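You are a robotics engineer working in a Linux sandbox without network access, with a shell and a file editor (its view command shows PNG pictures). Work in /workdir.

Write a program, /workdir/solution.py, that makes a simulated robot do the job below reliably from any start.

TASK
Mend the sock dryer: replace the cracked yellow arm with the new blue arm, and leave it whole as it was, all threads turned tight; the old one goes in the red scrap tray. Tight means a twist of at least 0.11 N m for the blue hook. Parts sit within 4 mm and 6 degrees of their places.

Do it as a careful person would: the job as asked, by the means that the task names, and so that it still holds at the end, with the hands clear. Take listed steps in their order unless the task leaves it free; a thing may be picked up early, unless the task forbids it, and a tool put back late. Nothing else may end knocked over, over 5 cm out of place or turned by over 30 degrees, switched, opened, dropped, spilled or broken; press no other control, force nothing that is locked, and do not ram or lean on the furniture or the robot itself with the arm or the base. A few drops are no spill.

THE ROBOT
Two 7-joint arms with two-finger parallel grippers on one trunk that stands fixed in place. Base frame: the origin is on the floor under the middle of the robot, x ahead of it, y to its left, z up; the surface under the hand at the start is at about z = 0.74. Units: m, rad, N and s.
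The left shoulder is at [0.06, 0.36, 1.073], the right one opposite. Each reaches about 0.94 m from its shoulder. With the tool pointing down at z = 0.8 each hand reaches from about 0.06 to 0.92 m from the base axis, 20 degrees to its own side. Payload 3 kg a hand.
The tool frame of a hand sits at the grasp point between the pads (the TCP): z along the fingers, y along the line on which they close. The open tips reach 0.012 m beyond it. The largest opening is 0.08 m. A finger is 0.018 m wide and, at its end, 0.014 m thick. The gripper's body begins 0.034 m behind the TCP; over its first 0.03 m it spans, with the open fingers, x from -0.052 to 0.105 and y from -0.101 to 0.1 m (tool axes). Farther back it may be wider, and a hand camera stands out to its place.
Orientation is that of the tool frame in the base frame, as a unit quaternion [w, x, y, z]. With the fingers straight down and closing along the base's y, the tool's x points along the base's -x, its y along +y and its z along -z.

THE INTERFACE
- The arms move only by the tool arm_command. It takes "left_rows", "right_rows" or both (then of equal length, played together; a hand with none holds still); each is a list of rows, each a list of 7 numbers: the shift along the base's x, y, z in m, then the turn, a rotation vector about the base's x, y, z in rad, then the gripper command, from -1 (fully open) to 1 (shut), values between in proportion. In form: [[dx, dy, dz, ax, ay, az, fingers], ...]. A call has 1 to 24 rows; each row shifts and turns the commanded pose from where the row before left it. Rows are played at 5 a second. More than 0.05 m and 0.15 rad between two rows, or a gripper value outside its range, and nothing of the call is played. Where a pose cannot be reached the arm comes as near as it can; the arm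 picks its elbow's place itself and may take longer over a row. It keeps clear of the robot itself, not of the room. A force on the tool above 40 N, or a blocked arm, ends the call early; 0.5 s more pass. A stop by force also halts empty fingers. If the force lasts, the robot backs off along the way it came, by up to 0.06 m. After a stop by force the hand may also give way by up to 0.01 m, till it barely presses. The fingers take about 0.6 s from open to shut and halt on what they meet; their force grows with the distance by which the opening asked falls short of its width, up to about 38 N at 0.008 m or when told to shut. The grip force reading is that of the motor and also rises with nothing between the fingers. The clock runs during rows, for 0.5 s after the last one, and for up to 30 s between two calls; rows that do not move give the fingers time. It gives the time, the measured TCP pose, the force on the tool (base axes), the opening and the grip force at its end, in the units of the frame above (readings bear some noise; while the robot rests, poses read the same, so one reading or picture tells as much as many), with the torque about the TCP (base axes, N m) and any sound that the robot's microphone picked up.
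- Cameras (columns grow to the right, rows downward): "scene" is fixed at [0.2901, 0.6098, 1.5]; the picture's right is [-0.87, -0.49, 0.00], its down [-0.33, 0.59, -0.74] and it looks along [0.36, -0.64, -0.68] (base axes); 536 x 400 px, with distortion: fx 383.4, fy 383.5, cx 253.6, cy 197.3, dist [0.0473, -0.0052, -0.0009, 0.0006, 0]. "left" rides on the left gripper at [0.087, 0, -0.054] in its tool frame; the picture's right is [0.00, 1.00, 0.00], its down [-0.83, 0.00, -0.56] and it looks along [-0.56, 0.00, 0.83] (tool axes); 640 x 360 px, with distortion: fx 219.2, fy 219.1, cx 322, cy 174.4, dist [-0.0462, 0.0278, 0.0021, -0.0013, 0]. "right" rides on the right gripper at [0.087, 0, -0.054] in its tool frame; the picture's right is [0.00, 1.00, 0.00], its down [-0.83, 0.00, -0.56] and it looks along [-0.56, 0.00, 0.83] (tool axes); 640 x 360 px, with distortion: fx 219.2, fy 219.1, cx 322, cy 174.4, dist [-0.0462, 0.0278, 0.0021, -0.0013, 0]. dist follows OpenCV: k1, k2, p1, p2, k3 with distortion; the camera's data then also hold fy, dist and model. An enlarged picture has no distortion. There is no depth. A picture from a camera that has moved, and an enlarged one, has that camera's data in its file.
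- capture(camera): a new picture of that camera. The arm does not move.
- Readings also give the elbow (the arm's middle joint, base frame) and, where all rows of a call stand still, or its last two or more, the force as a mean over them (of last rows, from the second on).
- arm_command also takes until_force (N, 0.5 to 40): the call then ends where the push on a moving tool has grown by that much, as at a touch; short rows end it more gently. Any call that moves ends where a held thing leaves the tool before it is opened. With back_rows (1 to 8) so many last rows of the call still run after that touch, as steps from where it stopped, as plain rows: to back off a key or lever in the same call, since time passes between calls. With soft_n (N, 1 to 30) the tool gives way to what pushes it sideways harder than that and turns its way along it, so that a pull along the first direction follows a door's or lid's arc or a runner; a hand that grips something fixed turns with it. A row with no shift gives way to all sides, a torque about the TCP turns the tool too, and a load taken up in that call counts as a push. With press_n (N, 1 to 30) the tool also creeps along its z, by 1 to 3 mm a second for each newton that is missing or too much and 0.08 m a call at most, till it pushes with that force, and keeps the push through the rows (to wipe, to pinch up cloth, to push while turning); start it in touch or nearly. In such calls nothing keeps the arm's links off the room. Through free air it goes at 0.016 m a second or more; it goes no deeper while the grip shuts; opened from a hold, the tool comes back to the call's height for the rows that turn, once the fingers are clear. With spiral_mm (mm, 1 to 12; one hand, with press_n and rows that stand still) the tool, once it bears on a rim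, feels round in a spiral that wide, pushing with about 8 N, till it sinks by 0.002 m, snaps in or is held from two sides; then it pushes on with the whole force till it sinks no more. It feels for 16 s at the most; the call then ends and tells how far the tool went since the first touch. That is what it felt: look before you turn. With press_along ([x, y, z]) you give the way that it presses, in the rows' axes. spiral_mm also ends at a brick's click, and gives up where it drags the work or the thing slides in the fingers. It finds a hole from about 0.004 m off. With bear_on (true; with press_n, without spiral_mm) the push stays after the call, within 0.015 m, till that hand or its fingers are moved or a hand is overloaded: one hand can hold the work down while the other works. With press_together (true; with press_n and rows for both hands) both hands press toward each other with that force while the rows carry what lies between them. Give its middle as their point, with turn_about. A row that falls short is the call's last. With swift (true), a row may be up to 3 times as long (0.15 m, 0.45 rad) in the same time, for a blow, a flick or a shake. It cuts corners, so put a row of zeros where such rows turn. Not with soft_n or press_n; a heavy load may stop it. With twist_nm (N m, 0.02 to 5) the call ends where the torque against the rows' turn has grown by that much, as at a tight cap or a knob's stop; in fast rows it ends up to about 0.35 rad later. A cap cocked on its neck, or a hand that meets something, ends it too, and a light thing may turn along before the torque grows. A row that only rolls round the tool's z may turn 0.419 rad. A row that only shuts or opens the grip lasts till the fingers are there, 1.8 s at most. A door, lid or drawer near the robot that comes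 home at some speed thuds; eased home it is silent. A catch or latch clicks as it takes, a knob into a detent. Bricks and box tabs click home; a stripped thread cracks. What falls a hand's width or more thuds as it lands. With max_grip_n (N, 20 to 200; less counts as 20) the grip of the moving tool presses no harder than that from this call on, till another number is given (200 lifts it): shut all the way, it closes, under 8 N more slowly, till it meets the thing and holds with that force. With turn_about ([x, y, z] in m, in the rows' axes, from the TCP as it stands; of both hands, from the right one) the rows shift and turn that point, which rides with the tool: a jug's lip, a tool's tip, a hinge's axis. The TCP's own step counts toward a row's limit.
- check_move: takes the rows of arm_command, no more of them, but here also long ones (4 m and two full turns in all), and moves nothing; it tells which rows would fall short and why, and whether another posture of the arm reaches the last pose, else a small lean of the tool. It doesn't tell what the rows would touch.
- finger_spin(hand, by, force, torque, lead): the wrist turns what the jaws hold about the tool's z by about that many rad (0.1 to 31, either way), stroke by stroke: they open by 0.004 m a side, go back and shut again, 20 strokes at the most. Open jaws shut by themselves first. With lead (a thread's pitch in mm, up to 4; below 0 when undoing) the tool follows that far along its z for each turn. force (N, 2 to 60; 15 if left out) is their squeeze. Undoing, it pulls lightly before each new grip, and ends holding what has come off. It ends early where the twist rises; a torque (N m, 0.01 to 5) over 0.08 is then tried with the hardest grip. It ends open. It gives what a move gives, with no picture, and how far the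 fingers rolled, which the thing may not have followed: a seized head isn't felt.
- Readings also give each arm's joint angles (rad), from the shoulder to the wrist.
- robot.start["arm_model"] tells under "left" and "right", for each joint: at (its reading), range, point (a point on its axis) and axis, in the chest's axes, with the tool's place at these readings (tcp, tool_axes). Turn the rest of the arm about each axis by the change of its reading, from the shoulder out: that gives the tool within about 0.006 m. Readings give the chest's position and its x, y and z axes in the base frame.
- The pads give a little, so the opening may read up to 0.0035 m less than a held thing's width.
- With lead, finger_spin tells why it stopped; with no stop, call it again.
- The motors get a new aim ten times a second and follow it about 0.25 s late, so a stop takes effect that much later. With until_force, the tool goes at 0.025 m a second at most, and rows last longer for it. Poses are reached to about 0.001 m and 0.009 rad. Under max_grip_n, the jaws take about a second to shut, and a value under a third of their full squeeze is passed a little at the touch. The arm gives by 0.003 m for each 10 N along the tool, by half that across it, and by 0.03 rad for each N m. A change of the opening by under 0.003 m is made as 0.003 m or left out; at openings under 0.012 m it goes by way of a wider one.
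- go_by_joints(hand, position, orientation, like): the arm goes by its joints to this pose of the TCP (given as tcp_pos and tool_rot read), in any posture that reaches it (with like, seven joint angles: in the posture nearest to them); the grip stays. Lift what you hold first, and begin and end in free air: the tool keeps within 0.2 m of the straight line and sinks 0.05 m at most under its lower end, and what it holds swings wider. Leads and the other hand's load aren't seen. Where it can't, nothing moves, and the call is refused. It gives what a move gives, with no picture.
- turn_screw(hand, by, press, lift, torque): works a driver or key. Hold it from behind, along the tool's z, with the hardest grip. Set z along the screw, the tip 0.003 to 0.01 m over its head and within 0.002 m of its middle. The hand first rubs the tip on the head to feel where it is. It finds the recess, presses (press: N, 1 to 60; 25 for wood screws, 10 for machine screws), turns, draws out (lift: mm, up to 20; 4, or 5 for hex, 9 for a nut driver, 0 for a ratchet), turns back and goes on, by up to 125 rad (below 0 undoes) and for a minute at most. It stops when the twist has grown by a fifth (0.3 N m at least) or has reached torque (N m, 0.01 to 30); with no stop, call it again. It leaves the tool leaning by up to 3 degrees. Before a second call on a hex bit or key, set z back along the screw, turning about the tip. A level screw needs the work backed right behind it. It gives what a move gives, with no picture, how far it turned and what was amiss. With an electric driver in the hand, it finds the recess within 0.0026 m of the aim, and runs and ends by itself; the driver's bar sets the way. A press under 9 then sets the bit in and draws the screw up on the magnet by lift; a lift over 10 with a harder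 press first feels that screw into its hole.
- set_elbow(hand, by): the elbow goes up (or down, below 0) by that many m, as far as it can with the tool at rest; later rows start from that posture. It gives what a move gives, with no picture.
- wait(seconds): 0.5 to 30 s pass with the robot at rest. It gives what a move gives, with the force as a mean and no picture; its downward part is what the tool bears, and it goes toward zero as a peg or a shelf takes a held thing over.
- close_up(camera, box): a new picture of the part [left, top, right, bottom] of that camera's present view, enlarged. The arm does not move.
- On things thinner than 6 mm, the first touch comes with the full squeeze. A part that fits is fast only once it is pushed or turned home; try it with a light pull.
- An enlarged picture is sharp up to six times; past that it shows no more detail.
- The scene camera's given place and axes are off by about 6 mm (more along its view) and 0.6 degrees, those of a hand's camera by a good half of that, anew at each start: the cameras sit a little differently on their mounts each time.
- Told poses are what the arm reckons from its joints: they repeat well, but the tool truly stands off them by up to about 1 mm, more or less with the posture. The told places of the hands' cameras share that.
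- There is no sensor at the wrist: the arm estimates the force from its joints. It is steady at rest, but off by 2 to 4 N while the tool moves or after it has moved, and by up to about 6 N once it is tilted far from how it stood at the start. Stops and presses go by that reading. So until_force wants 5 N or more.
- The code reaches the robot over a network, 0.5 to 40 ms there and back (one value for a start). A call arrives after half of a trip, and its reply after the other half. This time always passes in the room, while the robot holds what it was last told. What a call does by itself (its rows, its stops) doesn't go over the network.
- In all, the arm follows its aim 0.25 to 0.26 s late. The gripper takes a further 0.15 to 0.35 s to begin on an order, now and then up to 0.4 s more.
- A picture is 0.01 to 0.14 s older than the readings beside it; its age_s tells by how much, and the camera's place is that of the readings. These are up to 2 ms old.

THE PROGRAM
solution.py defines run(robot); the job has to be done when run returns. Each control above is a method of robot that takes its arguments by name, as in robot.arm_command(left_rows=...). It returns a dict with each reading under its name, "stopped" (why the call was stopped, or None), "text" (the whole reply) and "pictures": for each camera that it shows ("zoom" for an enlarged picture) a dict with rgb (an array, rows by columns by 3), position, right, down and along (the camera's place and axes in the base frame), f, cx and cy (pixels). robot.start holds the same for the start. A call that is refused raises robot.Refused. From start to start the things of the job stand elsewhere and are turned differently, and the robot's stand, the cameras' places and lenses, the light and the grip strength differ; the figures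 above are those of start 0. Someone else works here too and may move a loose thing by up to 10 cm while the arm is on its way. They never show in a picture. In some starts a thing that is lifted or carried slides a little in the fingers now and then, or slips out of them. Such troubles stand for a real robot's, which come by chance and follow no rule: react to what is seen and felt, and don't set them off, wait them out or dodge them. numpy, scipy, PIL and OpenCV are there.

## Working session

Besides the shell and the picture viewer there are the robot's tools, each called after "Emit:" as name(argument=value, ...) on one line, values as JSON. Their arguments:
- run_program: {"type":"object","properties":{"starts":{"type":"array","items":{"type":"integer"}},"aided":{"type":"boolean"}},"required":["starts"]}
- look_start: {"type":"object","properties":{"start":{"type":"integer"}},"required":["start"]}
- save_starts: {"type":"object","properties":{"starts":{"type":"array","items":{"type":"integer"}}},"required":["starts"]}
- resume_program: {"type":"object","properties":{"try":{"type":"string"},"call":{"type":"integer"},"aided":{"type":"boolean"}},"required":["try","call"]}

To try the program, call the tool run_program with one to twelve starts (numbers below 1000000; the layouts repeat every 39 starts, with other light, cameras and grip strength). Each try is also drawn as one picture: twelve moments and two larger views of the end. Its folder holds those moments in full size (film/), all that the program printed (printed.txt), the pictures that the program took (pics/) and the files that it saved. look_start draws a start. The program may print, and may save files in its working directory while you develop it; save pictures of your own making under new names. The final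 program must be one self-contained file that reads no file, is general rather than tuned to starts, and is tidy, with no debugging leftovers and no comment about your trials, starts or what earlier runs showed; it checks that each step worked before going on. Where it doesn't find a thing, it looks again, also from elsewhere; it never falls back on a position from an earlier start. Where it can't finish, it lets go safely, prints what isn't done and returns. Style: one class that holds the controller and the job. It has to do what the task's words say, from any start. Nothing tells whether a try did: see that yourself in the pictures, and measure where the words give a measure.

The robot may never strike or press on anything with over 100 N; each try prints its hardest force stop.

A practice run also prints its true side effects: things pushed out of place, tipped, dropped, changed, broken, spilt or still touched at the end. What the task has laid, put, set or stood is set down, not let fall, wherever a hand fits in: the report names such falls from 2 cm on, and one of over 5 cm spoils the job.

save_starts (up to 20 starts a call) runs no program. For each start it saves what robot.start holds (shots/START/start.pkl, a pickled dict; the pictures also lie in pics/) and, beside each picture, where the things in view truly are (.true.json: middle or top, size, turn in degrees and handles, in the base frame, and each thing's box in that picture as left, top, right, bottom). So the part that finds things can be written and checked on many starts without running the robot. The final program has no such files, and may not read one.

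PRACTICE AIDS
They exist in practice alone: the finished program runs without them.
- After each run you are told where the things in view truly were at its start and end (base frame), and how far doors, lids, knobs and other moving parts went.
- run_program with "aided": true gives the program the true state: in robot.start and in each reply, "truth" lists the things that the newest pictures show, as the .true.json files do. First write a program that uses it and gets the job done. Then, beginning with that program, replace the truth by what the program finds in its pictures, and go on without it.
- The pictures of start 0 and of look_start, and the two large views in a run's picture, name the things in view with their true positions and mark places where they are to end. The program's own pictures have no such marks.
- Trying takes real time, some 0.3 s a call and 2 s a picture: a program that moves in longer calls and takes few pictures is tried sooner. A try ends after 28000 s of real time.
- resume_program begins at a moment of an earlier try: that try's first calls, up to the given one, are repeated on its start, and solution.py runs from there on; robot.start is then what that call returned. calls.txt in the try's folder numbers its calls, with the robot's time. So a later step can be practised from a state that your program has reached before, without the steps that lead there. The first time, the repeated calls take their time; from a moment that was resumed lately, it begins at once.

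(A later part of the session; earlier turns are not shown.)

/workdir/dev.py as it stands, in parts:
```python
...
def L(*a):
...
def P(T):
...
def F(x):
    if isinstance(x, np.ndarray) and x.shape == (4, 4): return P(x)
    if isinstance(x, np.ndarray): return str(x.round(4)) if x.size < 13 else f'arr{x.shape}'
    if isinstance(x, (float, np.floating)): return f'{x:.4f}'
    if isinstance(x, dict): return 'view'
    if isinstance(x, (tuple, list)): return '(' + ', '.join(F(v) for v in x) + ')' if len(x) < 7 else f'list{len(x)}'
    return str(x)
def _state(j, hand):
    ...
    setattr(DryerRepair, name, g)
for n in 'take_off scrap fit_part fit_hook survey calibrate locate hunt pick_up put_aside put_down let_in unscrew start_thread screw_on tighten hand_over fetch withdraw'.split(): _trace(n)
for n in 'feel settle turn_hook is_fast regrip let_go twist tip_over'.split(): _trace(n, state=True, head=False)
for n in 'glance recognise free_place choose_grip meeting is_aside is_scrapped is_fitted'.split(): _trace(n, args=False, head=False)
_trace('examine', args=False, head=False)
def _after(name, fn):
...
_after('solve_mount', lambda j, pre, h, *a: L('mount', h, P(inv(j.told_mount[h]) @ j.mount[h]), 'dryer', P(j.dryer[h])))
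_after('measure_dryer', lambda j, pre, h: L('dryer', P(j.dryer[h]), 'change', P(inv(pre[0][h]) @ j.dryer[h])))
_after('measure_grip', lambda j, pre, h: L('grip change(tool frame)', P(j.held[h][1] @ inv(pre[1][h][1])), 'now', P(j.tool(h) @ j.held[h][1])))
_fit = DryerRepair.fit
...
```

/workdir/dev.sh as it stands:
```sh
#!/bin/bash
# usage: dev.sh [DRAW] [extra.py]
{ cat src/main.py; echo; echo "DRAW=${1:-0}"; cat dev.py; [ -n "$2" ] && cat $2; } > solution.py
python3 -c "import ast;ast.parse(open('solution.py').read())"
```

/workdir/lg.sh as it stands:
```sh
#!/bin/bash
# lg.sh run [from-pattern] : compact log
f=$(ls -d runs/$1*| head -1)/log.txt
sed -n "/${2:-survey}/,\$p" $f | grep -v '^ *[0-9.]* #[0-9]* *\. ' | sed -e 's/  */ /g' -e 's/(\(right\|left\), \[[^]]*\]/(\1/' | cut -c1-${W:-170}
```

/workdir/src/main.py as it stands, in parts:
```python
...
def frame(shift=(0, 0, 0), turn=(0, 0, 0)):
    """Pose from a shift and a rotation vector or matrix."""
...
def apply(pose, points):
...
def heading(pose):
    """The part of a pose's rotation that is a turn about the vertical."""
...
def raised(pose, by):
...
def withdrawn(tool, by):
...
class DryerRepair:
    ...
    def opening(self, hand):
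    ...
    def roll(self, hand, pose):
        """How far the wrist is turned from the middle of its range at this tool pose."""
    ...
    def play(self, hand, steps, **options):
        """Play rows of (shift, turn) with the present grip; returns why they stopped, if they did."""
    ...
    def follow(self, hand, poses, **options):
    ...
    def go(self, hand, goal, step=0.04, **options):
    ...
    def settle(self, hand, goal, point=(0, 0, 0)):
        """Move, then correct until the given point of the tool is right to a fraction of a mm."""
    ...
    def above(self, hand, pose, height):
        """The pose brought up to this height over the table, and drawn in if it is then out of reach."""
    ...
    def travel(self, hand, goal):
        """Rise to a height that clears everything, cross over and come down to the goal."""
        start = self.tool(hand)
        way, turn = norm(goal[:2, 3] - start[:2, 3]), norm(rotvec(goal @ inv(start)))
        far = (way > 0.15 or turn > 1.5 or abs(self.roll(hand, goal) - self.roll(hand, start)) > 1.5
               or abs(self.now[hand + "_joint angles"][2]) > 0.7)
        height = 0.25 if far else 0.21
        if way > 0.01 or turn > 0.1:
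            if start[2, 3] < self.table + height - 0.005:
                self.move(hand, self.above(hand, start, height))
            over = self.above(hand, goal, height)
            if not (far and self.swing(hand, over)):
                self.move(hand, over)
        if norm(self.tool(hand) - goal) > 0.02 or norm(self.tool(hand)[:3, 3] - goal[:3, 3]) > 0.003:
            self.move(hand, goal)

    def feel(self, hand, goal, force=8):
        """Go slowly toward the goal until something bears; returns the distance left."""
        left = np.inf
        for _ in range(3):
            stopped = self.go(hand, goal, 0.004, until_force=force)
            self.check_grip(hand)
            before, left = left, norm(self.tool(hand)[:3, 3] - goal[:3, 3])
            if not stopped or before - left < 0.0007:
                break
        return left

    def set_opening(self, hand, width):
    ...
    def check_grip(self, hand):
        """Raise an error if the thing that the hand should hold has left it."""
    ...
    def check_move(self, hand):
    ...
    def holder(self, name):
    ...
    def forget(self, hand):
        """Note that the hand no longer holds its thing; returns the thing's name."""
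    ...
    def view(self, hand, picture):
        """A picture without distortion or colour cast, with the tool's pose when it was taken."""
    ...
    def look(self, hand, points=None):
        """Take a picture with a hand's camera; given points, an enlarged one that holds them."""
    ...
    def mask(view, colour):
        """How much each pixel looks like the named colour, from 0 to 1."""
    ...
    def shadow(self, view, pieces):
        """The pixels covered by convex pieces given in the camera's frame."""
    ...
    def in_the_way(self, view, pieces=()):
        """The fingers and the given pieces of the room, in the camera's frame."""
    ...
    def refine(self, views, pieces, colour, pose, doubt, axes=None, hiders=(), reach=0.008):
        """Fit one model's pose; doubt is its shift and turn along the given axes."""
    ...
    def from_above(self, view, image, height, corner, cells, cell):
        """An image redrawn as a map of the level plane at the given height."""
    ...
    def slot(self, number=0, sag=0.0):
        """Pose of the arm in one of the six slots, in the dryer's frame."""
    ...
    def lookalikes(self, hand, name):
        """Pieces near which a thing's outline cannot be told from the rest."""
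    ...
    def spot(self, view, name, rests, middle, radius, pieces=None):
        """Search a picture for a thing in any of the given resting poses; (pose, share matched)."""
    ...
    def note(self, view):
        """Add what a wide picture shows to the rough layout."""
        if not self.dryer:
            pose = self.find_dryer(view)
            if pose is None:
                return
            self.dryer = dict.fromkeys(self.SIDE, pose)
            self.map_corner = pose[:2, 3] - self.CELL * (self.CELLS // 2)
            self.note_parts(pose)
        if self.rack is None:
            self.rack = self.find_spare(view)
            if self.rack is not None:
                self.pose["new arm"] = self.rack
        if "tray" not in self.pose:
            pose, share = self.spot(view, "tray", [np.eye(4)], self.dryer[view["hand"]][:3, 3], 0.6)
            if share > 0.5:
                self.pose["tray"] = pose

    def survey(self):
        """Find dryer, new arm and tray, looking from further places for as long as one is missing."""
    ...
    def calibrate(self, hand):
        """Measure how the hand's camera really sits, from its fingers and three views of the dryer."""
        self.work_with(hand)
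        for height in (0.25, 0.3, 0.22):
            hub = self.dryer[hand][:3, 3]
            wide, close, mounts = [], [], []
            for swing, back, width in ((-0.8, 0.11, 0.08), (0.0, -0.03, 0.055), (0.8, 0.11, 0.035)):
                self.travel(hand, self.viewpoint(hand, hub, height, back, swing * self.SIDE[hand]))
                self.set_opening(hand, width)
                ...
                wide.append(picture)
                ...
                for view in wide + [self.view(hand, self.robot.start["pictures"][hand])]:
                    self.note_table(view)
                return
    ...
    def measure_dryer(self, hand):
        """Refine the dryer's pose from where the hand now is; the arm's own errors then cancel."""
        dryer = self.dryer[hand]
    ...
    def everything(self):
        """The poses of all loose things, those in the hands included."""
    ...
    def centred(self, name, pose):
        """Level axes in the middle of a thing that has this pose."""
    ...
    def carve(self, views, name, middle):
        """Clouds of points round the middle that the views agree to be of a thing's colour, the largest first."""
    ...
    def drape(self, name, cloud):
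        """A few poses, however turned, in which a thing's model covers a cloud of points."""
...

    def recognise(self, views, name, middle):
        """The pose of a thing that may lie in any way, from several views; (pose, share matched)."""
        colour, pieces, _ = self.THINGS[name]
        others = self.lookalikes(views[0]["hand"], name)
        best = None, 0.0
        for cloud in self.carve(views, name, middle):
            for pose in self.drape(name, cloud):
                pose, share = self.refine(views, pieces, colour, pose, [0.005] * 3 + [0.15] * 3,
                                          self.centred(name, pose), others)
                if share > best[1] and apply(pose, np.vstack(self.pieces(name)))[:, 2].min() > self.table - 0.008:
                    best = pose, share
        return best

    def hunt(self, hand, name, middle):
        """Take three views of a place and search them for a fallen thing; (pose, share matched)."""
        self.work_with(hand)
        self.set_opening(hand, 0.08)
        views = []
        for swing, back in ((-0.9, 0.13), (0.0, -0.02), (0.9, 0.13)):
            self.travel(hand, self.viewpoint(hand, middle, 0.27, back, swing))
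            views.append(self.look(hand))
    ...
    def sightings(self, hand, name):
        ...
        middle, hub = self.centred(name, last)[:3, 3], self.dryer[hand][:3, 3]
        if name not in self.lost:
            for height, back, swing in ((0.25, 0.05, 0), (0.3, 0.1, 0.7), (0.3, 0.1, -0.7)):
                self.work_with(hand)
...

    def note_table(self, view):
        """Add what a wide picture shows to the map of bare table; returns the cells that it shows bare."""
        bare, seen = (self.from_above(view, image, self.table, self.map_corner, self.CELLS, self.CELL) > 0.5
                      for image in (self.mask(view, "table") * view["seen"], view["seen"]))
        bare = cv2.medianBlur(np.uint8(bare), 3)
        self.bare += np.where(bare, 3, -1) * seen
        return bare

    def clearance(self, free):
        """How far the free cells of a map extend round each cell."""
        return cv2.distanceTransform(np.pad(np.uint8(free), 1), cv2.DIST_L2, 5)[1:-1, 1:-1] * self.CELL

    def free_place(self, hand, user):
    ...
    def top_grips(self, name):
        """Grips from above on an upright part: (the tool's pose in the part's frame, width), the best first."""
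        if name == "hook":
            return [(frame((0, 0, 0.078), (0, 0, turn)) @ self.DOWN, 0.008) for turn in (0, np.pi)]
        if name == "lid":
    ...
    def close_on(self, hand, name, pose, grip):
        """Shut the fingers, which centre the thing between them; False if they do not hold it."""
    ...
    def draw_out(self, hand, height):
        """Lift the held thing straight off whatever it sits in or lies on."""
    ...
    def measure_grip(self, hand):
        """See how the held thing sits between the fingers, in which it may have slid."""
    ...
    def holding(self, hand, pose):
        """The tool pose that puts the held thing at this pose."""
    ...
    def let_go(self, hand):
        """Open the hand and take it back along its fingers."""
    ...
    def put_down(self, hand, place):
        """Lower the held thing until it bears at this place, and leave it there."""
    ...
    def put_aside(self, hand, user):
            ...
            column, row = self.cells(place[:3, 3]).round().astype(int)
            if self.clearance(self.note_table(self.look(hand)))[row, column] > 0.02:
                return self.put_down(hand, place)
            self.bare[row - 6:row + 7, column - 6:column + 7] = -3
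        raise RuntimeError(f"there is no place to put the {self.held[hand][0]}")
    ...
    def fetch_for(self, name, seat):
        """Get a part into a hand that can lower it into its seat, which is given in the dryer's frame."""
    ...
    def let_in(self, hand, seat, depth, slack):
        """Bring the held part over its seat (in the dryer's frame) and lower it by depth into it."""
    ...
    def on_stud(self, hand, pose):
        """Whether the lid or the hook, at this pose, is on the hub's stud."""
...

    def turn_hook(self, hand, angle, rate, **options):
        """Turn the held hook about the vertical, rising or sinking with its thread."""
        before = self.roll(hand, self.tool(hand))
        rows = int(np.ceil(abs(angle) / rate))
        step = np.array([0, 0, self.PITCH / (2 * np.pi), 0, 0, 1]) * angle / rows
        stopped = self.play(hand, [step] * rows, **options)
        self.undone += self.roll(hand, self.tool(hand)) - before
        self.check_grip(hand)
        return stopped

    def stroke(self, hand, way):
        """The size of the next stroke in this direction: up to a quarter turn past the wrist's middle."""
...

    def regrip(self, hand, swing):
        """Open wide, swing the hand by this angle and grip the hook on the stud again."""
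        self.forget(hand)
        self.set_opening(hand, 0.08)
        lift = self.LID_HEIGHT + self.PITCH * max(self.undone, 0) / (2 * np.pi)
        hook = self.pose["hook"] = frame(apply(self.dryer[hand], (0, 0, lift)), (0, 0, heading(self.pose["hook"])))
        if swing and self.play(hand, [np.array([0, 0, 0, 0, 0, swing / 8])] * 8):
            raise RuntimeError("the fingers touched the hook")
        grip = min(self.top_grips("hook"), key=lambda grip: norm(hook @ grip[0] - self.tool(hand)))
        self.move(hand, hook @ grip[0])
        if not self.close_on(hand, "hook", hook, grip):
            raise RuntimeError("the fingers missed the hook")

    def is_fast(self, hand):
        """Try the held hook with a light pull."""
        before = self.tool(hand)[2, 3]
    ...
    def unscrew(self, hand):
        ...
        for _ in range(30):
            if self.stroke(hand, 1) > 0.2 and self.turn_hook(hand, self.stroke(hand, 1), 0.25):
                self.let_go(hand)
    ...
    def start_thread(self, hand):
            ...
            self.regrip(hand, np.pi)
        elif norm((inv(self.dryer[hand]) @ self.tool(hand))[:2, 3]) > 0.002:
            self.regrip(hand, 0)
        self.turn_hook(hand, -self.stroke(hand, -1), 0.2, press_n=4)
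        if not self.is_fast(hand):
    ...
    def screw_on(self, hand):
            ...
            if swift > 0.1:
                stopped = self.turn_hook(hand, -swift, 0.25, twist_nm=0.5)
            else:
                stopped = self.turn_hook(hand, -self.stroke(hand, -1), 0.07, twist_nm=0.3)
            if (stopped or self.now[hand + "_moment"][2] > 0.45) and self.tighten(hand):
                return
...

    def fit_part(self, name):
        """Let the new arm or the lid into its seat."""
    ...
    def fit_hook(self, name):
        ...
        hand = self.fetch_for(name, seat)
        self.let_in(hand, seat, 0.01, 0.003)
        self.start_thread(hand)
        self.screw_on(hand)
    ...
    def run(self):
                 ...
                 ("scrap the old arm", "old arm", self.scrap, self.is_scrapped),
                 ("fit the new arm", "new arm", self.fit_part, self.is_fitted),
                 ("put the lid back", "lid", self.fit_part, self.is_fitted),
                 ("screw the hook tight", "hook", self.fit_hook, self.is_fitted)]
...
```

```bash
cd /workdir && cat > ed.py <<'E'
class Ed:
    def __init__(s,p='src/main.py'): s.p=p; s.s=open(p).read()
    def rep(s,a,b,n=1):
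        assert s.s.count(a)==n,(s.s.count(a),a)
        s.s=s.s.replace(a,b)
    def fn(s,name,text):
        """replace a method"""
        import re
        a=s.s.index(f'    def {name}(')
        m=re.compile(r'\n\n(    def |    @|    # ---|\ndef )').search(s.s,a)
        s.s=s.s[:a]+text.strip('\n')+s.s[m.start():]
    def save(s): open(s.p,'w').write(s.s)
E
cp src/main.py src/main_027.py; ./py - <<'E'
from ed import Ed
e=Ed()
e.fn('move','''
    def move(self, hand, goal, step=0.04, tolerance=0.006):
        """Move through free air; anything that stops the arm is a fault."""
        for _ in range(3):
            self.go(hand, goal, step)
            self.check_move(hand)
            if norm(self.tool(hand)[:3, 3] - goal[:3, 3]) < tolerance:
                return
        raise RuntimeError(f"the {hand} hand cannot reach {goal[:3, 3].round(3)}")
''')
e.rep("self.move(hand, self.above(hand, start, height))","self.move(hand, self.above(hand, start, height), tolerance=0.03)")
e.rep("                self.move(hand, over)\n","                self.move(hand, over, tolerance=0.03)\n")
e.rep("def feel(self, hand, goal, force=8):","def feel(self, hand, goal, force=8, step=0.004):")
e.rep("self.go(hand, goal, 0.004, until_force=force)","self.go(hand, goal, step, until_force=force)")
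e.rep('''"""Refine the dryer's pose from where the hand now is; the arm's own errors then cancel."""''','''"""The dryer's pose as seen from where the hand now is; the arm's own errors then cancel."""''')
e.rep('''        if share > 0.5:
            self.dryer[hand] = pose

    def pieces''','''        return pose if share > 0.5 else dryer

    def pieces''')
e.fn('recognise','''
    def recognise(self, views, name, middle):
        """The pose of a thing that may lie in any way, from several views; (pose, share matched)."""
        colour, pieces, _ = self.THINGS[name]
        others, corners = self.lookalikes(views[0]["hand"], name), np.vstack(self.pieces(name))
        rolls = {"lid": (0, np.pi), "hook": (0, 1.73, -1.73)}.get(name, (np.pi / 2, -np.pi / 2))
        rests = [raised(rest, -apply(rest, corners)[:, 2].min())
                 for rest in (frame(turn=(roll, 0, 0)) for roll in rolls)]
        guesses = [self.spot(view, name, [rest], middle, 0.3)[0] for view in views for rest in rests]
        guesses += [pose for cloud in self.carve(views, name, middle) for pose in self.drape(name, cloud)]
        found = [(0.0, None, 0.0)]
        for pose in guesses:
            if pose is not None:
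                pose, share = self.refine(views, pieces, colour, pose, [0.005] * 3 + [0.15] * 3,
                                          self.centred(name, pose), others)
                height = apply(pose, corners)[:, 2].min() - self.table
                if height > -0.008:
                    found.append((share - 0.1 * (height > 0.008), pose, share))
        return max(found, key=lambda item: item[0])[1:]
''')
e.rep("        if name not in self.lost:\n","        if name not in self.lost or self.on_stud(hand, last):\n")
e.fn('note_table','''
    def note_table(self, view):
        """Add what a wide picture shows to the map of bare table; returns the cells that it shows not to be bare."""
        held = [apply(pose, piece) for name, pose in self.everything().items() if self.holder(name)
                for piece in self.pieces(name)]
        hidden = cv2.dilate(self.shadow(view, self.in_the_way(view, held)), np.ones((9, 9), np.uint8))
        bare, seen = (self.from_above(view, image, self.table, self.map_corner, self.CELLS, self.CELL) > 0.5
                      for image in (self.mask(view, "table"), view["seen"] & ~hidden))
        bare = cv2.medianBlur(np.uint8(bare), 3) > 0
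        self.bare += np.where(bare, 3, -1) * seen
        return seen & ~bare
''')
e.rep('''            if self.clearance(self.note_table(self.look(hand)))[row, column] > 0.02:
                return self.put_down(hand, place)
            self.bare[row - 6:row + 7, column - 6:column + 7] = -3''','''            patch = np.s_[row - 6:row + 7, column - 6:column + 7]
            if self.note_table(self.look(hand))[patch].mean() < 0.1:
                return self.put_down(hand, place)
            self.bare[patch] = -3''')
e.rep('''            return [(frame((0, 0, 0.078), (0, 0, turn)) @ self.DOWN, 0.008) for turn in (0, np.pi)]''',
'''            return [(frame((x, 0, 0.075), (0, 0, turn)) @ self.DOWN, 0.008)
                    for x in (-0.011, 0.011) for turn in (0, np.pi)]''')
e.fn('let_in','''
    def line_up(self, hand, seat, height):
        """Bring the held part to this height over its seat, which is given in the dryer's frame."""
        def tool(dryer, lift):
            return self.holding(hand, raised(dryer @ seat, height + lift))

        self.travel(hand, self.above(hand, tool(self.dryer[hand], 0.05), 0))
        self.measure_grip(hand)
        self.move(hand, tool(self.dryer[hand], 0.015), 0.02)
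        self.settle(hand, tool(self.measure_dryer(hand), 0), self.held[hand][1][:3, 3])

    def height_over(self, hand, seat):
        return (self.tool(hand) @ self.held[hand][1])[2, 3] - (self.dryer[hand] @ seat)[2, 3]

    def find_socket(self, hand):
        """Dip the new arm's tenon into the slot a little too far out, and slide it to the slot's inner end."""
        seat = self.slot()
        for aside in (0, 0.0008, -0.0008):
            self.line_up(hand, seat @ frame((0.003, aside, 0)), 0.044)
            self.feel(hand, raised(self.tool(hand), 0.032 - self.height_over(hand, seat)), 5, 0.0015)
            self.measure_grip(hand)
            if self.height_over(hand, seat) < 0.035:
                self.feel(hand, frame(-0.005 * self.dryer[hand][:3, 0]) @ self.tool(hand), 5, 0.0005)
                return
            self.draw_out(hand, 0.02)
        raise RuntimeError("the new arm's tenon missed its slot")

    def let_down(self, hand, seat):
        """Lower the held part into its seat, feeling for the stud if need be; if it stops short, lift it again."""
        name, start = self.held[hand][0], self.tool(hand)[2, 3]
        self.feel(hand, raised(self.tool(hand), -self.height_over(hand, seat) - 0.003), 6)
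        if self.height_over(hand, seat) > 0.003 and name != "new arm":
            self.play(hand, [np.zeros(6)] * 6, press_n=8, spiral_mm=3)
            self.check_grip(hand)
        if self.height_over(hand, seat) > 0.003:
            self.draw_out(hand, start + 0.02 - self.tool(hand)[2, 3])
            raise RuntimeError(f"the {name} did not go into its seat")
''')
e.fn('turn_hook','''
    def turn_hook(self, hand, angle, rate, **options):
        """Turn the held hook about the stud, rising or sinking with its thread."""
        axis, start = frame(self.dryer[hand][:3, 3]), self.tool(hand)
        turns = np.linspace(0, angle, int(np.ceil(abs(angle) / rate)) + 1)[1:]
        stopped = self.follow(hand, [axis @ frame((0, 0, self.PITCH * turn / (2 * np.pi)), (0, 0, turn))
                                     @ inv(axis) @ start for turn in turns], **options)
        self.undone += self.roll(hand, self.tool(hand)) - self.roll(hand, start)
        self.check_grip(hand)
        return stopped
''')
e.fn('regrip','''
    def regrip(self, hand, swing):
        """Open wide, swing the hand by this angle and grip the hook on the stud again."""
        self.forget(hand)
        self.set_opening(hand, 0.08)
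        lift = self.LID_HEIGHT + self.PITCH * max(self.undone, 0) / (2 * np.pi)
        hook = self.pose["hook"] = frame(apply(self.dryer[hand], (0, 0, lift)), (0, 0, heading(self.pose["hook"])))
        to_axis = np.r_[hook[:2, 3] - self.tool(hand)[:2, 3], 0, 0, 0, 0]
        if self.play(hand, [to_axis, np.zeros(6)] + [np.array([0, 0, 0, 0, 0, swing / 8])] * 8):
            raise RuntimeError("the fingers touched the hook")
        grip = min(self.top_grips("hook"), key=lambda grip: norm((hook @ grip[0] - self.tool(hand))[:3, :3]))
        self.move(hand, hook @ grip[0])
        if not self.close_on(hand, "hook", hook, grip):
            raise RuntimeError("the fingers missed the hook")
''')
e.rep("self.turn_hook(hand, self.stroke(hand, 1), 0.25)","self.turn_hook(hand, self.stroke(hand, 1), 0.14)")
e.rep('''        elif norm((inv(self.dryer[hand]) @ self.tool(hand))[:2, 3]) > 0.002:
            self.regrip(hand, 0)
        self.turn_hook(hand, -self.stroke(hand, -1), 0.2, press_n=4)''','''        self.turn_hook(hand, -self.stroke(hand, -1), 0.14, press_n=4)''')
e.rep("self.turn_hook(hand, -swift, 0.25, twist_nm=0.5)","self.turn_hook(hand, -swift, 0.14, twist_nm=0.5)")
e.fn('tighten','''
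    def is_pried(self, hand):
        """Whether the hook levers the jaws apart, which takes well over twice the twist that is asked for."""
        return self.opening(hand) > self.width[hand] + 0.0015

    def tighten(self, hand):
        """Creep on until the hook is tight and, if that takes little more, faces as it did; False if it turns freely."""
        for step in range(16):
            twist, pried = self.twist(hand), self.is_pried(hand)
            ahead = heading(inv(self.dryer[hand] @ self.hook_seat) @ self.everything()["hook"])
            if pried or twist > 0.8 or (twist > 0.5 and not 0.0 < ahead < 0.5):
                self.forget(hand)
                self.set_opening(hand, 0.03)
                self.tight = twist - self.twist(hand) > (0.11 if pried else 0.25)
                self.move(hand, withdrawn(self.tool(hand), 0.05), 0.02)
                return True
            if step >= 7 and twist < 0.2:
                break
            self.turn_hook(hand, -0.035, 0.02)
        return False
''')
e.rep('''if (stopped or self.now[hand + "_moment"][2] > 0.45) and self.tighten(hand):''','''if (stopped or self.is_pried(hand) or self.now[hand + "_moment"][2] > 0.45) and self.tighten(hand):''')
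e.fn('fit_part','''
    def fit_arm(self, name):
        """Let the new arm into its slot."""
        hand = self.fetch_for(name, self.slot())
        self.find_socket(hand)
        self.let_down(hand, self.slot())
        self.let_go(hand)

    def fit_lid(self, name):
        """Let the lid down over the stud."""
        hand = self.fetch_for(name, self.seat(name))
        self.line_up(hand, self.seat(name), 0.043)
        self.let_down(hand, self.seat(name))
        self.let_go(hand)
''')
e.rep('''        self.let_in(hand, seat, 0.01, 0.003)
''','''        self.line_up(hand, seat, 0.02)
        self.let_down(hand, seat)
''')
e.rep('"new arm", self.fit_part,','"new arm", self.fit_arm,')
e.rep('"lid", self.fit_part,','"lid", self.fit_lid,')
e.save()
d=Ed('dev.py')
d.rep('scrap fit_part fit_hook','scrap fit_arm fit_lid fit_hook')
d.rep('put_down let_in unscrew','put_down line_up find_socket let_down unscrew')
d.rep("_after('measure_dryer', lambda j, pre, h: L('dryer', P(j.dryer[h]), 'change', P(inv(pre[0][h]) @ j.dryer[h])))\n","")
d.rep("'glance recognise","'measure_dryer glance recognise")
d.rep("    if isinstance(x, dict): return 'view'\n","    if isinstance(x, dict): return 'view'\n    if callable(x): return 'f'\n")
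d.save()
E
./dev.sh 0; ./py t4.py lid | cut -c1-120; ./py t4.py hook 1 | cut -c1-120
```

```text
0 [566.7 -345.4 763.8 | 108.2 0.0 151.8] [566.7 -345.4 763.9 | -2.8 -25.4 -170.4] 0.99 1.3 2.8
1 [733.4 -168.0 740.4 | -33.8 0.0 0.0] [733.5 -168.0 740.6 | 2.4 -0.8 0.5] 0.93 2.8 2.5
2 [560.6 -92.0 752.6 | 114.3 -15.3 -9.0] [560.4 -93.6 757.5 | 1.8 -3.2 -162.1] 0.86 18.0 2.7
0 [698.4 -296.2 763.8 | 13.5 0.0 151.8] [698.8 -298.5 759.6 | 6.9 -3.6 -27.6] 1.0 18.4 2.4
1 [616.9 -223.2 740.4 | -142.8 0.0 0.0] [616.9 -223.2 740.6 | -1.7 -0.7 0.5] 1.0 2.1 2.7
2 [582.6 -148.5 757.6 | -153.9 -18.4 -17.9] [584.6 -149.2 762.2 | 1.0 23.4 -171.2] 1.0 18.1 2.4
0 [634.0 -51.3 763.8 | -113.2 0.0 151.8] [631.9 -50.3 759.2 | 4.3 25.0 12.8] 0.95 18.0 2.6
1 [690.8 -233.3 740.4 | 33.4 0.0 0.0] [690.7 -233.3 740.6 | 0.6 -0.4 0.2] 0.99 3.1 2.5
2 [661.6 -257.6 770.7 | 48.0 -22.7 -44.9] [657.9 -256.3 774.3 | 82.8 15.3 132.9] 1.0 17.9 2.5
0 [729.3 -70.9 763.8 | -165.1 0.0 151.8] [742.5 -75.7 742.6 | 2.8 -1.1 -1.0] 0.31 24.3 2.6
1 [624.2 -232.5 740.4 | -130.8 0.0 0.0] [624.1 -232.6 740.6 | -2.8 -0.6 0.4] 1.0 2.3 2.8
2 [575.9 -103.7 777.1 | 6.2 18.0 -65.4] [579.7 -78.4 762.1 | -1.1 -5.4 168.9] 0.25 44.7 2.7
0 [725.4 -332.6 763.8 | 96.0 0.0 151.8] [727.7 -332.3 759.4 | 3.8 -27.2 0.5] 1.0 18.3 2.7
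1 [588.6 -214.9 740.4 | 134.8 0.0 0.0] [588.5 -214.9 740.5 | -0.9 -0.6 0.4] 1.0 3.1 2.6
0 [603.6 -102.8 755.4 | 21.2 0.0 -90.0] [603.5 -102.8 755.6 | 21.1 -0.0 -90.1] 0.94 0.2 2.7
1 [640.4 -101.6 740.4 | 125.1 0.0 0.0] [640.4 -101.6 740.5 | 124.9 -0.1 -0.1] 0.95 0.1 2.5
2 [565.4 -110.5 745.0 | 116.7 -15.3 -9.0] [565.4 -110.6 745.2 | 116.8 -15.3 -9.0] 0.84 0.3 2.5
0 [599.0 -81.4 755.4 | -144.2 0.0 -90.0] [598.9 -81.4 755.5 | -144.1 -0.1 -90.1] 0.89 0.2 2.7
1 [585.4 -229.1 740.4 | -178.1 0.0 0.0] [585.4 -229.1 740.5 | -178.0 0.0 0.0] 0.94 0.2 2.4
2 [604.0 -140.1 746.7 | -83.6 -18.4 -17.9] [605.9 -137.9 745.4 | -103.1 -8.4 -2.5] 0.54 19.2 2.4
0 [733.8 -22.4 755.4 | -165.4 0.0 -90.0] [733.8 -22.2 755.2 | -164.9 -0.6 -90.6] 0.59 1.5 2.4
1 [662.8 -267.0 740.4 | -69.3 0.0 0.0] [662.8 -267.1 740.7 | -69.3 -0.1 0.0] 0.93 0.3 2.5
2 [665.3 -286.8 751.8 | 147.6 -22.7 -44.9] [665.2 -286.7 752.1 | 147.8 -22.9 -45.1] 0.9 0.5 2.6
0 [696.6 -322.7 755.4 | -109.9 0.0 -90.0] [696.5 -322.8 755.5 | -109.8 0.1 -90.0] 0.96 0.2 2.7
1 [571.8 -157.6 740.4 | -175.8 0.0 0.0] [571.8 -157.6 740.5 | -175.6 -0.0 -0.0] 0.89 0.2 2.5
2 [659.6 -305.8 753.9 | -8.9 18.0 -65.4] [659.6 -305.8 754.0 | -8.8 18.1 -65.3] 0.94 0.1 2.5
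0 [639.2 -87.7 755.4 | -155.7 0.0 -90.0] [639.3 -87.6 755.4 | -155.7 0.0 -90.1] 0.88 0.2 2.4
1 [709.5 -292.5 740.4 | 59.3 0.0 0.0] [709.6 -292.4 740.4 | 59.4 -0.0 -0.0] 0.9 0.1 2.4
```

Emit:
run_program(starts=[11,21], aided=true)

```text
start 11: the program ran to its end; ended at 673 s after 420 calls; force stops 1, the hardest at 40 N; side effects: none; picture: runs/028_start11/film.png
truly, at the start (base frame, m): blue arm middle [0.68, -0.145, 0.785], turned -90.0 degrees; blue arm middle [0.762, -0.097, 0.785], turned -30.0 degrees; blue arm middle [0.762, -0.003, 0.785], turned 30.0 degrees; blue arm middle [0.68, 0.045, 0.785], turned 90.0 degrees; blue arm middle [0.673, -0.38, 0.797], turned 0.0 degrees; blue arm middle [0.598, -0.097, 0.785], turned -150.0 degrees; hub lid middle [0.68, -0.05, 0.83], turned -90.0 degrees; blue hook middle [0.68, -0.05, 0.882], turned -90.0 degrees; cracked yellow arm middle [0.598, -0.003, 0.785], turned 150.0 degrees; scrap tray top [0.68, 0.29, 0.744], turned -90.0 degrees
truly, at the end (base frame, m): blue arm middle [0.68, -0.145, 0.785], turned -90.0 degrees; blue arm middle [0.762, -0.097, 0.785], turned -30.0 degrees; blue arm middle [0.762, -0.003, 0.785], turned 30.0 degrees; blue arm middle [0.68, 0.045, 0.785], turned 90.0 degrees; blue arm middle [0.598, -0.002, 0.785], turned 150.0 degrees; blue arm middle [0.598, -0.097, 0.785], turned -150.0 degrees; hub lid middle [0.68, -0.05, 0.83], turned -10.0 degrees; blue hook middle [0.68, -0.05, 0.882], turned -89.0 degrees; cracked yellow arm middle [0.677, 0.261, 0.749], turned 177.0 degrees; scrap tray top [0.68, 0.29, 0.744], turned -90.0 degrees
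Trouble: the hook slipped out of the right hand.
Trouble: the lid slipped out of the right hand.
solution.py:1575: UserWarning: Gimbal lock detected. Setting third angle to zero since it is not possible to uniquely determine all angles.
  if isinstance(x, (tuple, list)): return '(' + ', '.join(F(v) for v in x) + ')' if len(x) < 7 else f'list{len(x)}'
Trouble: the hook is not where it was.
The dryer is mended and the old arm is in the tray.

start 21: the program ran to its end; ended at 558 s after 356 calls; force stops 0; side effects: none; picture: runs/028_start21/film.png
truly, at the start (base frame, m): blue arm middle [0.68, -0.145, 0.785], turned -90.0 degrees; blue arm middle [0.762, -0.097, 0.785], turned -30.0 degrees; blue arm middle [0.762, -0.003, 0.785], turned 30.0 degrees; blue arm middle [0.68, 0.044, 0.785], turned 90.0 degrees; blue arm middle [0.673, -0.38, 0.797], turned 0.0 degrees; blue arm middle [0.598, -0.097, 0.785], turned -150.0 degrees; hub lid middle [0.68, -0.05, 0.83], turned -90.0 degrees; blue hook middle [0.68, -0.05, 0.882], turned -90.0 degrees; cracked yellow arm middle [0.598, -0.003, 0.785], turned 150.0 degrees; scrap tray top [0.68, 0.29, 0.744], turned -90.0 degrees; red scrap tray middle [0.68, 0.29, 0.755], turned -90.0 degrees
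truly, at the end (base frame, m): blue arm middle [0.68, -0.145, 0.785], turned -90.0 degrees; blue arm middle [0.762, -0.097, 0.785], turned -30.0 degrees; blue arm middle [0.762, -0.003, 0.785], turned 30.0 degrees; blue arm middle [0.68, 0.044, 0.785], turned 90.0 degrees; blue arm middle [0.598, -0.002, 0.785], turned 150.0 degrees; blue arm middle [0.598, -0.097, 0.785], turned -150.0 degrees; hub lid middle [0.68, -0.05, 0.83], turned -94.0 degrees; blue hook middle [0.68, -0.05, 0.882], turned -90.0 degrees; cracked yellow arm middle [0.674, 0.26, 0.749], turned 175.0 degrees; scrap tray top [0.68, 0.29, 0.744], turned -90.0 degrees
The dryer is mended and the old arm is in the tray.
```

```bash
cd /workdir && W=175 ./lg.sh 028_start11 put_aside | grep -v 'regrip\|is_fast\|turn_hook\|TRUTH blue arm\|changed by as much' | sed -e 's/ M\[[^]]*\]//' | awk '/old arm\)/&&!s{skip=1;s=1} /find_socket/{skip=0} !skip' | head -150
```

```text
 164.1 #98 > put_aside(right, right)
 164.1 #98 < free_place() = [565.8 -247.8 739.4 | 60.0 0.0 0.0] 
 165.1 #100 STOP stopped (right hand): the held thing left the tool; the commanded pose is now the measured
 165.1 #100 TEXT ['heard: thud', 'stopped (right hand): the held thing left the tool; the commanded pose is now the measured one']
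 167.4 #100 ! put_aside RuntimeError('the hook slipped out of the right hand')
 167.4 #100 ! take_off RuntimeError('the hook slipped out of the right hand')
 167.4 #100 > locate(right, hook)
 167.4 #100 > hunt(right, hook, [ 0.597 -0.2091 0.9616])
 172.8 #103 TRUTH blue hook [0.481, -0.31, 0.75] -41.0 100
 177.5 #107 < recognise() = ([507.3 -278.7 756.5 | 139.9 -2.7 -101.2], 0.5601) 
 177.5 #107 < hunt = ([507.3 -278.7 756.5 | 139.9 -2.7 -101.2], 0.5601) 
 177.5 #107 < is_aside() = True 
 177.5 #107 > locate(right, lid)
 182.0 #109 < glance() = ([679.8 -49.7 820.5 | 150.1 -0.0 0.0], 0.8889) 
 182.0 #109 < is_aside() = False 
 182.0 #109 > take_off(lid)
 182.0 #109 > fetch(lid, f, right)
 182.0 #109 < choose_grip() = (right, ([0.0 0.0 19.5 | 112.5 0.0 180.0], 0.0320)) 
 182.0 #109 > pick_up(right, lid, ([0.0 0.0 19.5 | 112.5 0.0 180.0], 0.0320))
 191.6 #118 < settle(right) = None tcp [680.5 -49.8 870.4 | 82.7 -0.2 0.2] F[0.2, 0.9, -0.5] op 0.054
 194.1 #119 < feel(right) = 0.0011 tcp [679.3 -50.3 839.1 | 82.7 -0.2 0.2] F[2.2, 0.8, 1.3] op 0.054
 199.0 #121 < feel(right, 15) = 0.0009 tcp [679.2 -50.0 885.0 | 82.7 -0.2 0.2] F[2.3, 0.5, -0.6] op 0.0302
 199.0 #121 < fetch = right 
 199.0 #121 > put_aside(right, right)
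 199.0 #121 < free_place() = [535.8 -572.8 739.4 | 90.0 0.0 0.0] 
 203.5 #125 TRUTH hub lid [0.537, -0.573, 0.931] -151.0 0
 203.5 #125 TRUTH cracked yellow arm [0.598, -0.003, 0.784] 150.0 1
 203.5 #125 > put_down(right)
 203.5 #126 < examine() = ([536.7 -572.8 922.2 | 90.1 0.3 0.2], 0.9747) 
 203.5 #126 grip change(tool frame) [-0.2 -0.5 7.6 | 0.0 0.2 0.1] now [536.7 -572.8 922.2 | 90.1 0.3 0.2]
 209.4 #129 < feel(right, 5) = 0.0087 tcp [535.5 -572.7 766.5 | 22.7 -0.4 0.0] F[1.2, 0.5, 1.2] op 0.0302
 212.5 #131 < let_go(right) = None tcp [534.8 -571.8 816.5 | 22.7 -0.4 0.0] F[2.7, -0.4, -0.4] op 0.0472
 212.5 #131 > locate(right, lid)
 216.6 #134 TRUTH hub lid [0.536, -0.573, 0.749] -151.0 0
 216.6 #134 < glance() = ([535.8 -573.0 739.8 | 90.3 -0.1 0.0], 1.0000) 
 216.6 #134 < is_aside() = True 
 296.0 #188 > find_socket(right)
 296.0 #188 > line_up(right, 0.0440)
 305.5 #192 < examine() = ([663.6 -41.4 911.4 | 150.1 -0.8 0.0], 0.9208) 
 305.5 #192 grip change(tool frame) [-0.8 -0.3 1.9 | 0.0 0.7 0.0] now [663.6 -41.4 911.4 | 150.1 -0.8 0.0]
 306.5 #194 < measure_dryer() = [680.4 -50.2 820.4 | 150.0 0.0 0.0] 
 310.9 #200 < settle(right, [-0.0777 -0.0003 -0.0036]) = None tcp [596.3 -2.1 860.1 | -29.9 -0.4 0.1] F[1.8, 0.0, 0.2] op 0.0101
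 313.5 #201 < feel(right, 5, 0.0015) = 0.0010 tcp [597.0 -1.5 848.7 | -29.9 -0.4 0.1] F[1.5, 0.1, 1.1] op 0.0101
 313.5 #202 < examine() = ([664.1 -40.6 853.1 | 150.0 0.1 -0.1], 0.9579) 
 313.5 #202 grip change(tool frame) [0.0 -0.1 -0.1 | 0.0 -0.1 0.0] now [664.1 -40.6 853.1 | 150.0 0.1 -0.1]
 316.4 #203 < feel(right, 5, 0.0005) = 0.0018 tcp [600.0 -3.1 848.0 | -30.0 -0.4 -0.0] F[-1.8, -0.2, 0.9] op 0.0101
 316.4 #203 > let_down(right)
 320.5 #205 < feel(right, 6) = 0.0012 tcp [600.0 -3.3 814.3 | -29.9 -0.3 0.1] F[-1.4, 0.7, 2.8] op 0.0101
 323.6 #207 < let_go(right) = None tcp [600.9 -4.1 863.5 | -29.9 -0.3 0.1] F[1.2, 1.6, 0.0] op 0.0259
 323.6 #207 > locate(right, new arm)
 327.8 #210 < glance() = ([665.6 -41.2 818.6 | 150.6 0.1 -0.1], 0.8571) 
 327.8 #211 < examine() = ([664.5 -41.9 822.3 | 149.6 1.9 -0.7], 0.8311) 
 327.8 #211 < is_fitted() = True 
 327.8 #211 > locate(right, lid)
 330.2 #213 < glance() = ([535.4 -573.4 739.6 | 90.3 -0.1 0.1], 1.0000) 
 330.2 #213 < is_fitted() = False 
 330.2 #213 > fit_lid(lid)
 330.2 #213 > fetch(lid, f, right)
 330.2 #213 < choose_grip() = (right, ([0.0 0.0 19.5 | 112.5 0.0 180.0], 0.0320)) 
 330.2 #213 > pick_up(right, lid, ([0.0 0.0 19.5 | 112.5 0.0 180.0], 0.0320))
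 335.9 #217 < examine() = ([536.0 -572.5 739.8 | 90.3 -0.0 0.2], 0.9185) 
 340.5 #223 < settle(right) = None tcp [536.8 -572.5 789.3 | 22.8 0.4 0.1] F[1.3, -0.7, 1.7] op 0.054
 343.0 #224 < feel(right) = 0.0006 tcp [535.7 -572.1 759.5 | 22.8 -0.1 0.3] F[2.4, 0.9, 1.9] op 0.054
 346.5 #226 < feel(right, 15) = 0.0004 tcp [535.9 -572.3 774.6 | 22.8 -0.1 0.3] F[3.0, 0.6, 0.4] op 0.0306
 346.5 #226 < fetch = right 
 346.5 #226 > line_up(right, 0.0430)
 346.5 #227 STOP stopped in row 8 (right hand): the held thing left the tool; the commanded pose is now the
 346.5 #227 TEXT ['heard: thud']
 349.0 #227 ! line_up RuntimeError('the lid slipped out of the right hand')
 349.0 #227 ! fit_lid RuntimeError('the lid slipped out of the right hand')
 349.0 #227 > locate(right, lid)
 349.0 #227 > hunt(right, lid, [ 0.5354 -0.572 0.9786])
 354.0 #230 TRUTH hub lid [0.538, -0.575, 0.749] -162.0 0
 358.8 #234 < recognise() = ([537.4 -575.2 741.8 | 1.6 4.0 2.3], 1.0000) 
 358.8 #234 < hunt = ([537.4 -575.2 741.8 | 1.6 4.0 2.3], 1.0000) 
 358.8 #234 < is_fitted() = False 
 358.8 #234 > fit_lid(lid)
 358.8 #234 > fetch(lid, f, right)
 358.8 #234 < choose_grip() = (right, ([0.0 0.0 19.5 | -157.5 0.0 180.0], 0.0320)) 
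 358.8 #234 > pick_up(right, lid, ([0.0 0.0 19.5 | -157.5 0.0 180.0], 0.0320))
 368.3 #238 < examine() = ([538.2 -574.9 742.0 | 1.6 3.9 2.3], 0.6413) 
 369.8 #240 < settle(right) = None tcp [541.6 -577.0 791.5 | 23.8 2.6 3.5] F[1.5, 0.7, 0.3] op 0.054
 372.3 #241 < feel(right) = 0.0009 tcp [540.3 -575.6 761.0 | 24.1 2.9 3.5] F[1.2, 0.6, 0.9] op 0.054
 375.6 #243 < feel(right, 15) = 0.0004 tcp [539.7 -575.6 776.4 | 24.1 2.9 3.4] F[1.6, -0.1, -0.3] op 0.0306
 375.6 #243 < fetch = right 
 375.6 #243 > line_up(right, 0.0430)
 381.8 #247 TRUTH hub lid [0.681, -0.05, 0.921] -13.0 5
 381.8 #247 < examine() = ([679.7 -49.6 912.4 | 149.9 -2.6 0.8], 0.5366) 
 381.8 #248 < examine() = ([679.8 -49.5 912.5 | 149.9 -2.5 0.8], 0.5656) 
 381.8 #248 grip change(tool frame) [-0.0 -0.6 1.2 | -0.0 -2.1 0.2] now [679.8 -49.5 912.5 | 149.9 -2.5 0.8]
 382.8 #250 TRUTH hub lid [0.679, -0.05, 0.887] -9.0 2
 382.8 #250 < measure_dryer() = [679.4 -49.6 820.4 | 150.0 0.0 0.0] 
 385.9 #254 < settle(right, [-0.0004 -0.0007 0.0206]) = None tcp [678.8 -49.7 883.8 | 172.4 2.3 0.4] F[2.2, 1.6, -1.1] op 0.0302
 385.9 #254 > let_down(right)
 391.8 #257 < feel(right, 6) = 0.0043 tcp [678.7 -49.6 842.3 | 172.4 2.6 0.5] F[2.4, 0.5, 0.7] op 0.0299
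 394.8 #259 < let_go(right) = None tcp [677.4 -49.7 891.5 | 172.4 2.2 0.1] F[1.7, 0.6, -0.5] op 0.0472
 394.8 #259 > locate(right, lid)
 400.4 #262 TRUTH hub lid [0.68, -0.05, 0.83] -9.0 0
 400.4 #262 < glance() = ([678.2 -50.5 821.6 | 150.0 0.4 0.2], 0.8824) 
 400.4 #263 < examine() = ([679.0 -49.8 821.2 | 150.0 -0.2 0.2], 0.9451) 
 400.4 #263 < is_fitted() = True 
 400.4 #263 > locate(right, hook)
 402.8 #265 < glance() = ([507.7 -278.8 756.8 | 140.6 -2.6 -101.2], 0.8800) 
 402.8 #265 < is_fitted() = False 
 402.8 #265 > fit_hook(hook)
 402.8 #265 > fetch(hook, f, right)
 402.8 #265 < choose_grip() = (right, ([0.0 -4.0 9.0 | 90.0 90.0 0.0], 0.0300)) 
 402.8 #265 > pick_up(right, hook, ([0.0 -4.0 9.0 | 90.0 90.0 0.0], 0.0300))
 414.4 #270 < examine() = ([507.8 -278.2 758.0 | 140.3 -2.6 -100.9], 0.5247) 
 414.4 #270 ! pick_up RuntimeError('the hook is not where it was')
 414.4 #270 ! fetch RuntimeError('the hook is not where it was')
 414.4 #270 ! fit_hook RuntimeError('the hook is not where it was')
 414.4 #270 > locate(right, hook)
 421.7 #273 < glance() = ([507.2 -279.0 757.1 | 140.4 -2.6 -101.2], 0.7600) 
 421.7 #273 < is_fitted() = False 
 421.7 #273 > fit_hook(hook)
 421.7 #273 > fetch(hook, f, right)
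 421.7 #273 < choose_grip() = (right, ([0.0 -4.0 9.0 | 90.0 90.0 0.0], 0.0300)) 
 421.7 #273 > pick_up(right, hook, ([0.0 -4.0 9.0 | 90.0 90.0 0.0], 0.0300))
 433.1 #278 < examine() = ([507.8 -278.2 758.6 | 140.5 -2.5 -100.7], 0.6165) 
 437.5 #284 < settle(right) = None tcp [499.1 -290.5 790.0 | -129.6 10.6 -2.1] F[2.0, 0.9, 0.6] op 0.0518
 440.1 #285 < feel(right) = 0.0011 tcp [501.5 -286.6 761.5 | -129.7 10.7 -2.6] F[1.2, 0.5, 1.3] op 0.0518
 443.3 #287 < feel(right, 15) = 0.0007 tcp [501.8 -285.9 776.1 | -129.9 10.7 -2.6] F[2.5, 0.1, -0.7] op 0.0292
 443.3 #287 > hand_over(right)
 443.3 #288 TRUTH blue hook [0.481, -0.31, 0.765] -40.0 100
 443.3 #288 < examine() = ([507.9 -277.8 773.1 | 140.3 -2.4 -99.1], 0.4880) 
 443.3 #289 < examine() = ([508.0 -277.8 773.2 | 140.3 -2.4 -99.4], 0.4504) 
 443.3 #289 grip change(tool frame) [-0.0 0.0 0.0 | 0.0 0.0 0.0] now [508.3 -277.9 773.3 | 140.5 -2.6 -100.7]
 443.3 #289 < meeting() = ([551.0 -53.0 946.4 | 0.0 0.0 -45.0], ([-11.0 0.0 75.0 | 180.0 0.0 180.0], 0.0080)) 
 449.6 #293 TRUTH blue hook [0.551, -0.023, 0.977] -177.0 44
 449.6 #293 < examine() = ([551.3 -52.1 946.0 | 0.4 0.2 -44.0], 0.4523) 
 449.6 #294 < examine() = ([551.4 -52.0 945.9 | 0.3 0.2 -43.9], 0.4435) 
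 449.6 #294 grip change(tool frame) [-0.0 0.0 0.0 | 0.0 0.0 0.0] now [551.0 -52.9 946.5 | 0.1 0.1 -44.7]
 452.0 #295 > pick_up(left, hook, ([-11.0 0.0 75.0 | 180.0 0.0 180.0], 0.0080))
 454.0 #298 < examine() = ([553.9 -53.7 946.1 | 4.7 0.1 -44.4], 0.6164) 
 457.7 #303 < settle(left) = None tcp [536.9 18.8 1021.0 | 4.6 -0.1 -44.5] F[1.0, -1.2, -0.6] op 0.031
 460.2 #304 < feel(left) = 0.0003 tcp [538.8 -2.0 999.9 | 4.6 -0.1 -44.5] F[0.5, 0.1, 1.3] op 0.031
 464.8 #307 < let_go(right) = None tcp [551.3 -84.9 991.9 | 90.0 -45.3 0.2] F[3.5, 2.6, 1.0] op 0.045
 465.7 #308 < hand_over = True 
 469.1 #309 > hand_over(left)
 469.1 #310 TRUTH blue hook [0.552, -0.023, 0.977] -176.0 44
 469.1 #310 < examine() = ([555.8 -54.5 944.3 | 5.1 -0.6 -44.2], 0.8778) 
 469.1 #310 grip change(tool frame) [-0.9 0.1 1.8 | 0.0 -1.0 -0.3] now [555.8 -54.5 944.3 | 5.1 -0.6 -44.2]
 469.1 #310 < meeting() = None 
 469.1 #310 < hand_over = False 
 469.1 #310 > put_aside(left, right)
 469.1 #310 < free_place() = [520.8 132.2 739.4 | -60.0 0.0 0.0] 
 473.1 #312 TRUTH blue hook [0.521, 0.132, 0.918] 121.0 2
 473.1 #312 > put_down(left)
 473.1 #313 TRUTH blue hook [0.52, 0.132, 0.919] 121.0 2
```

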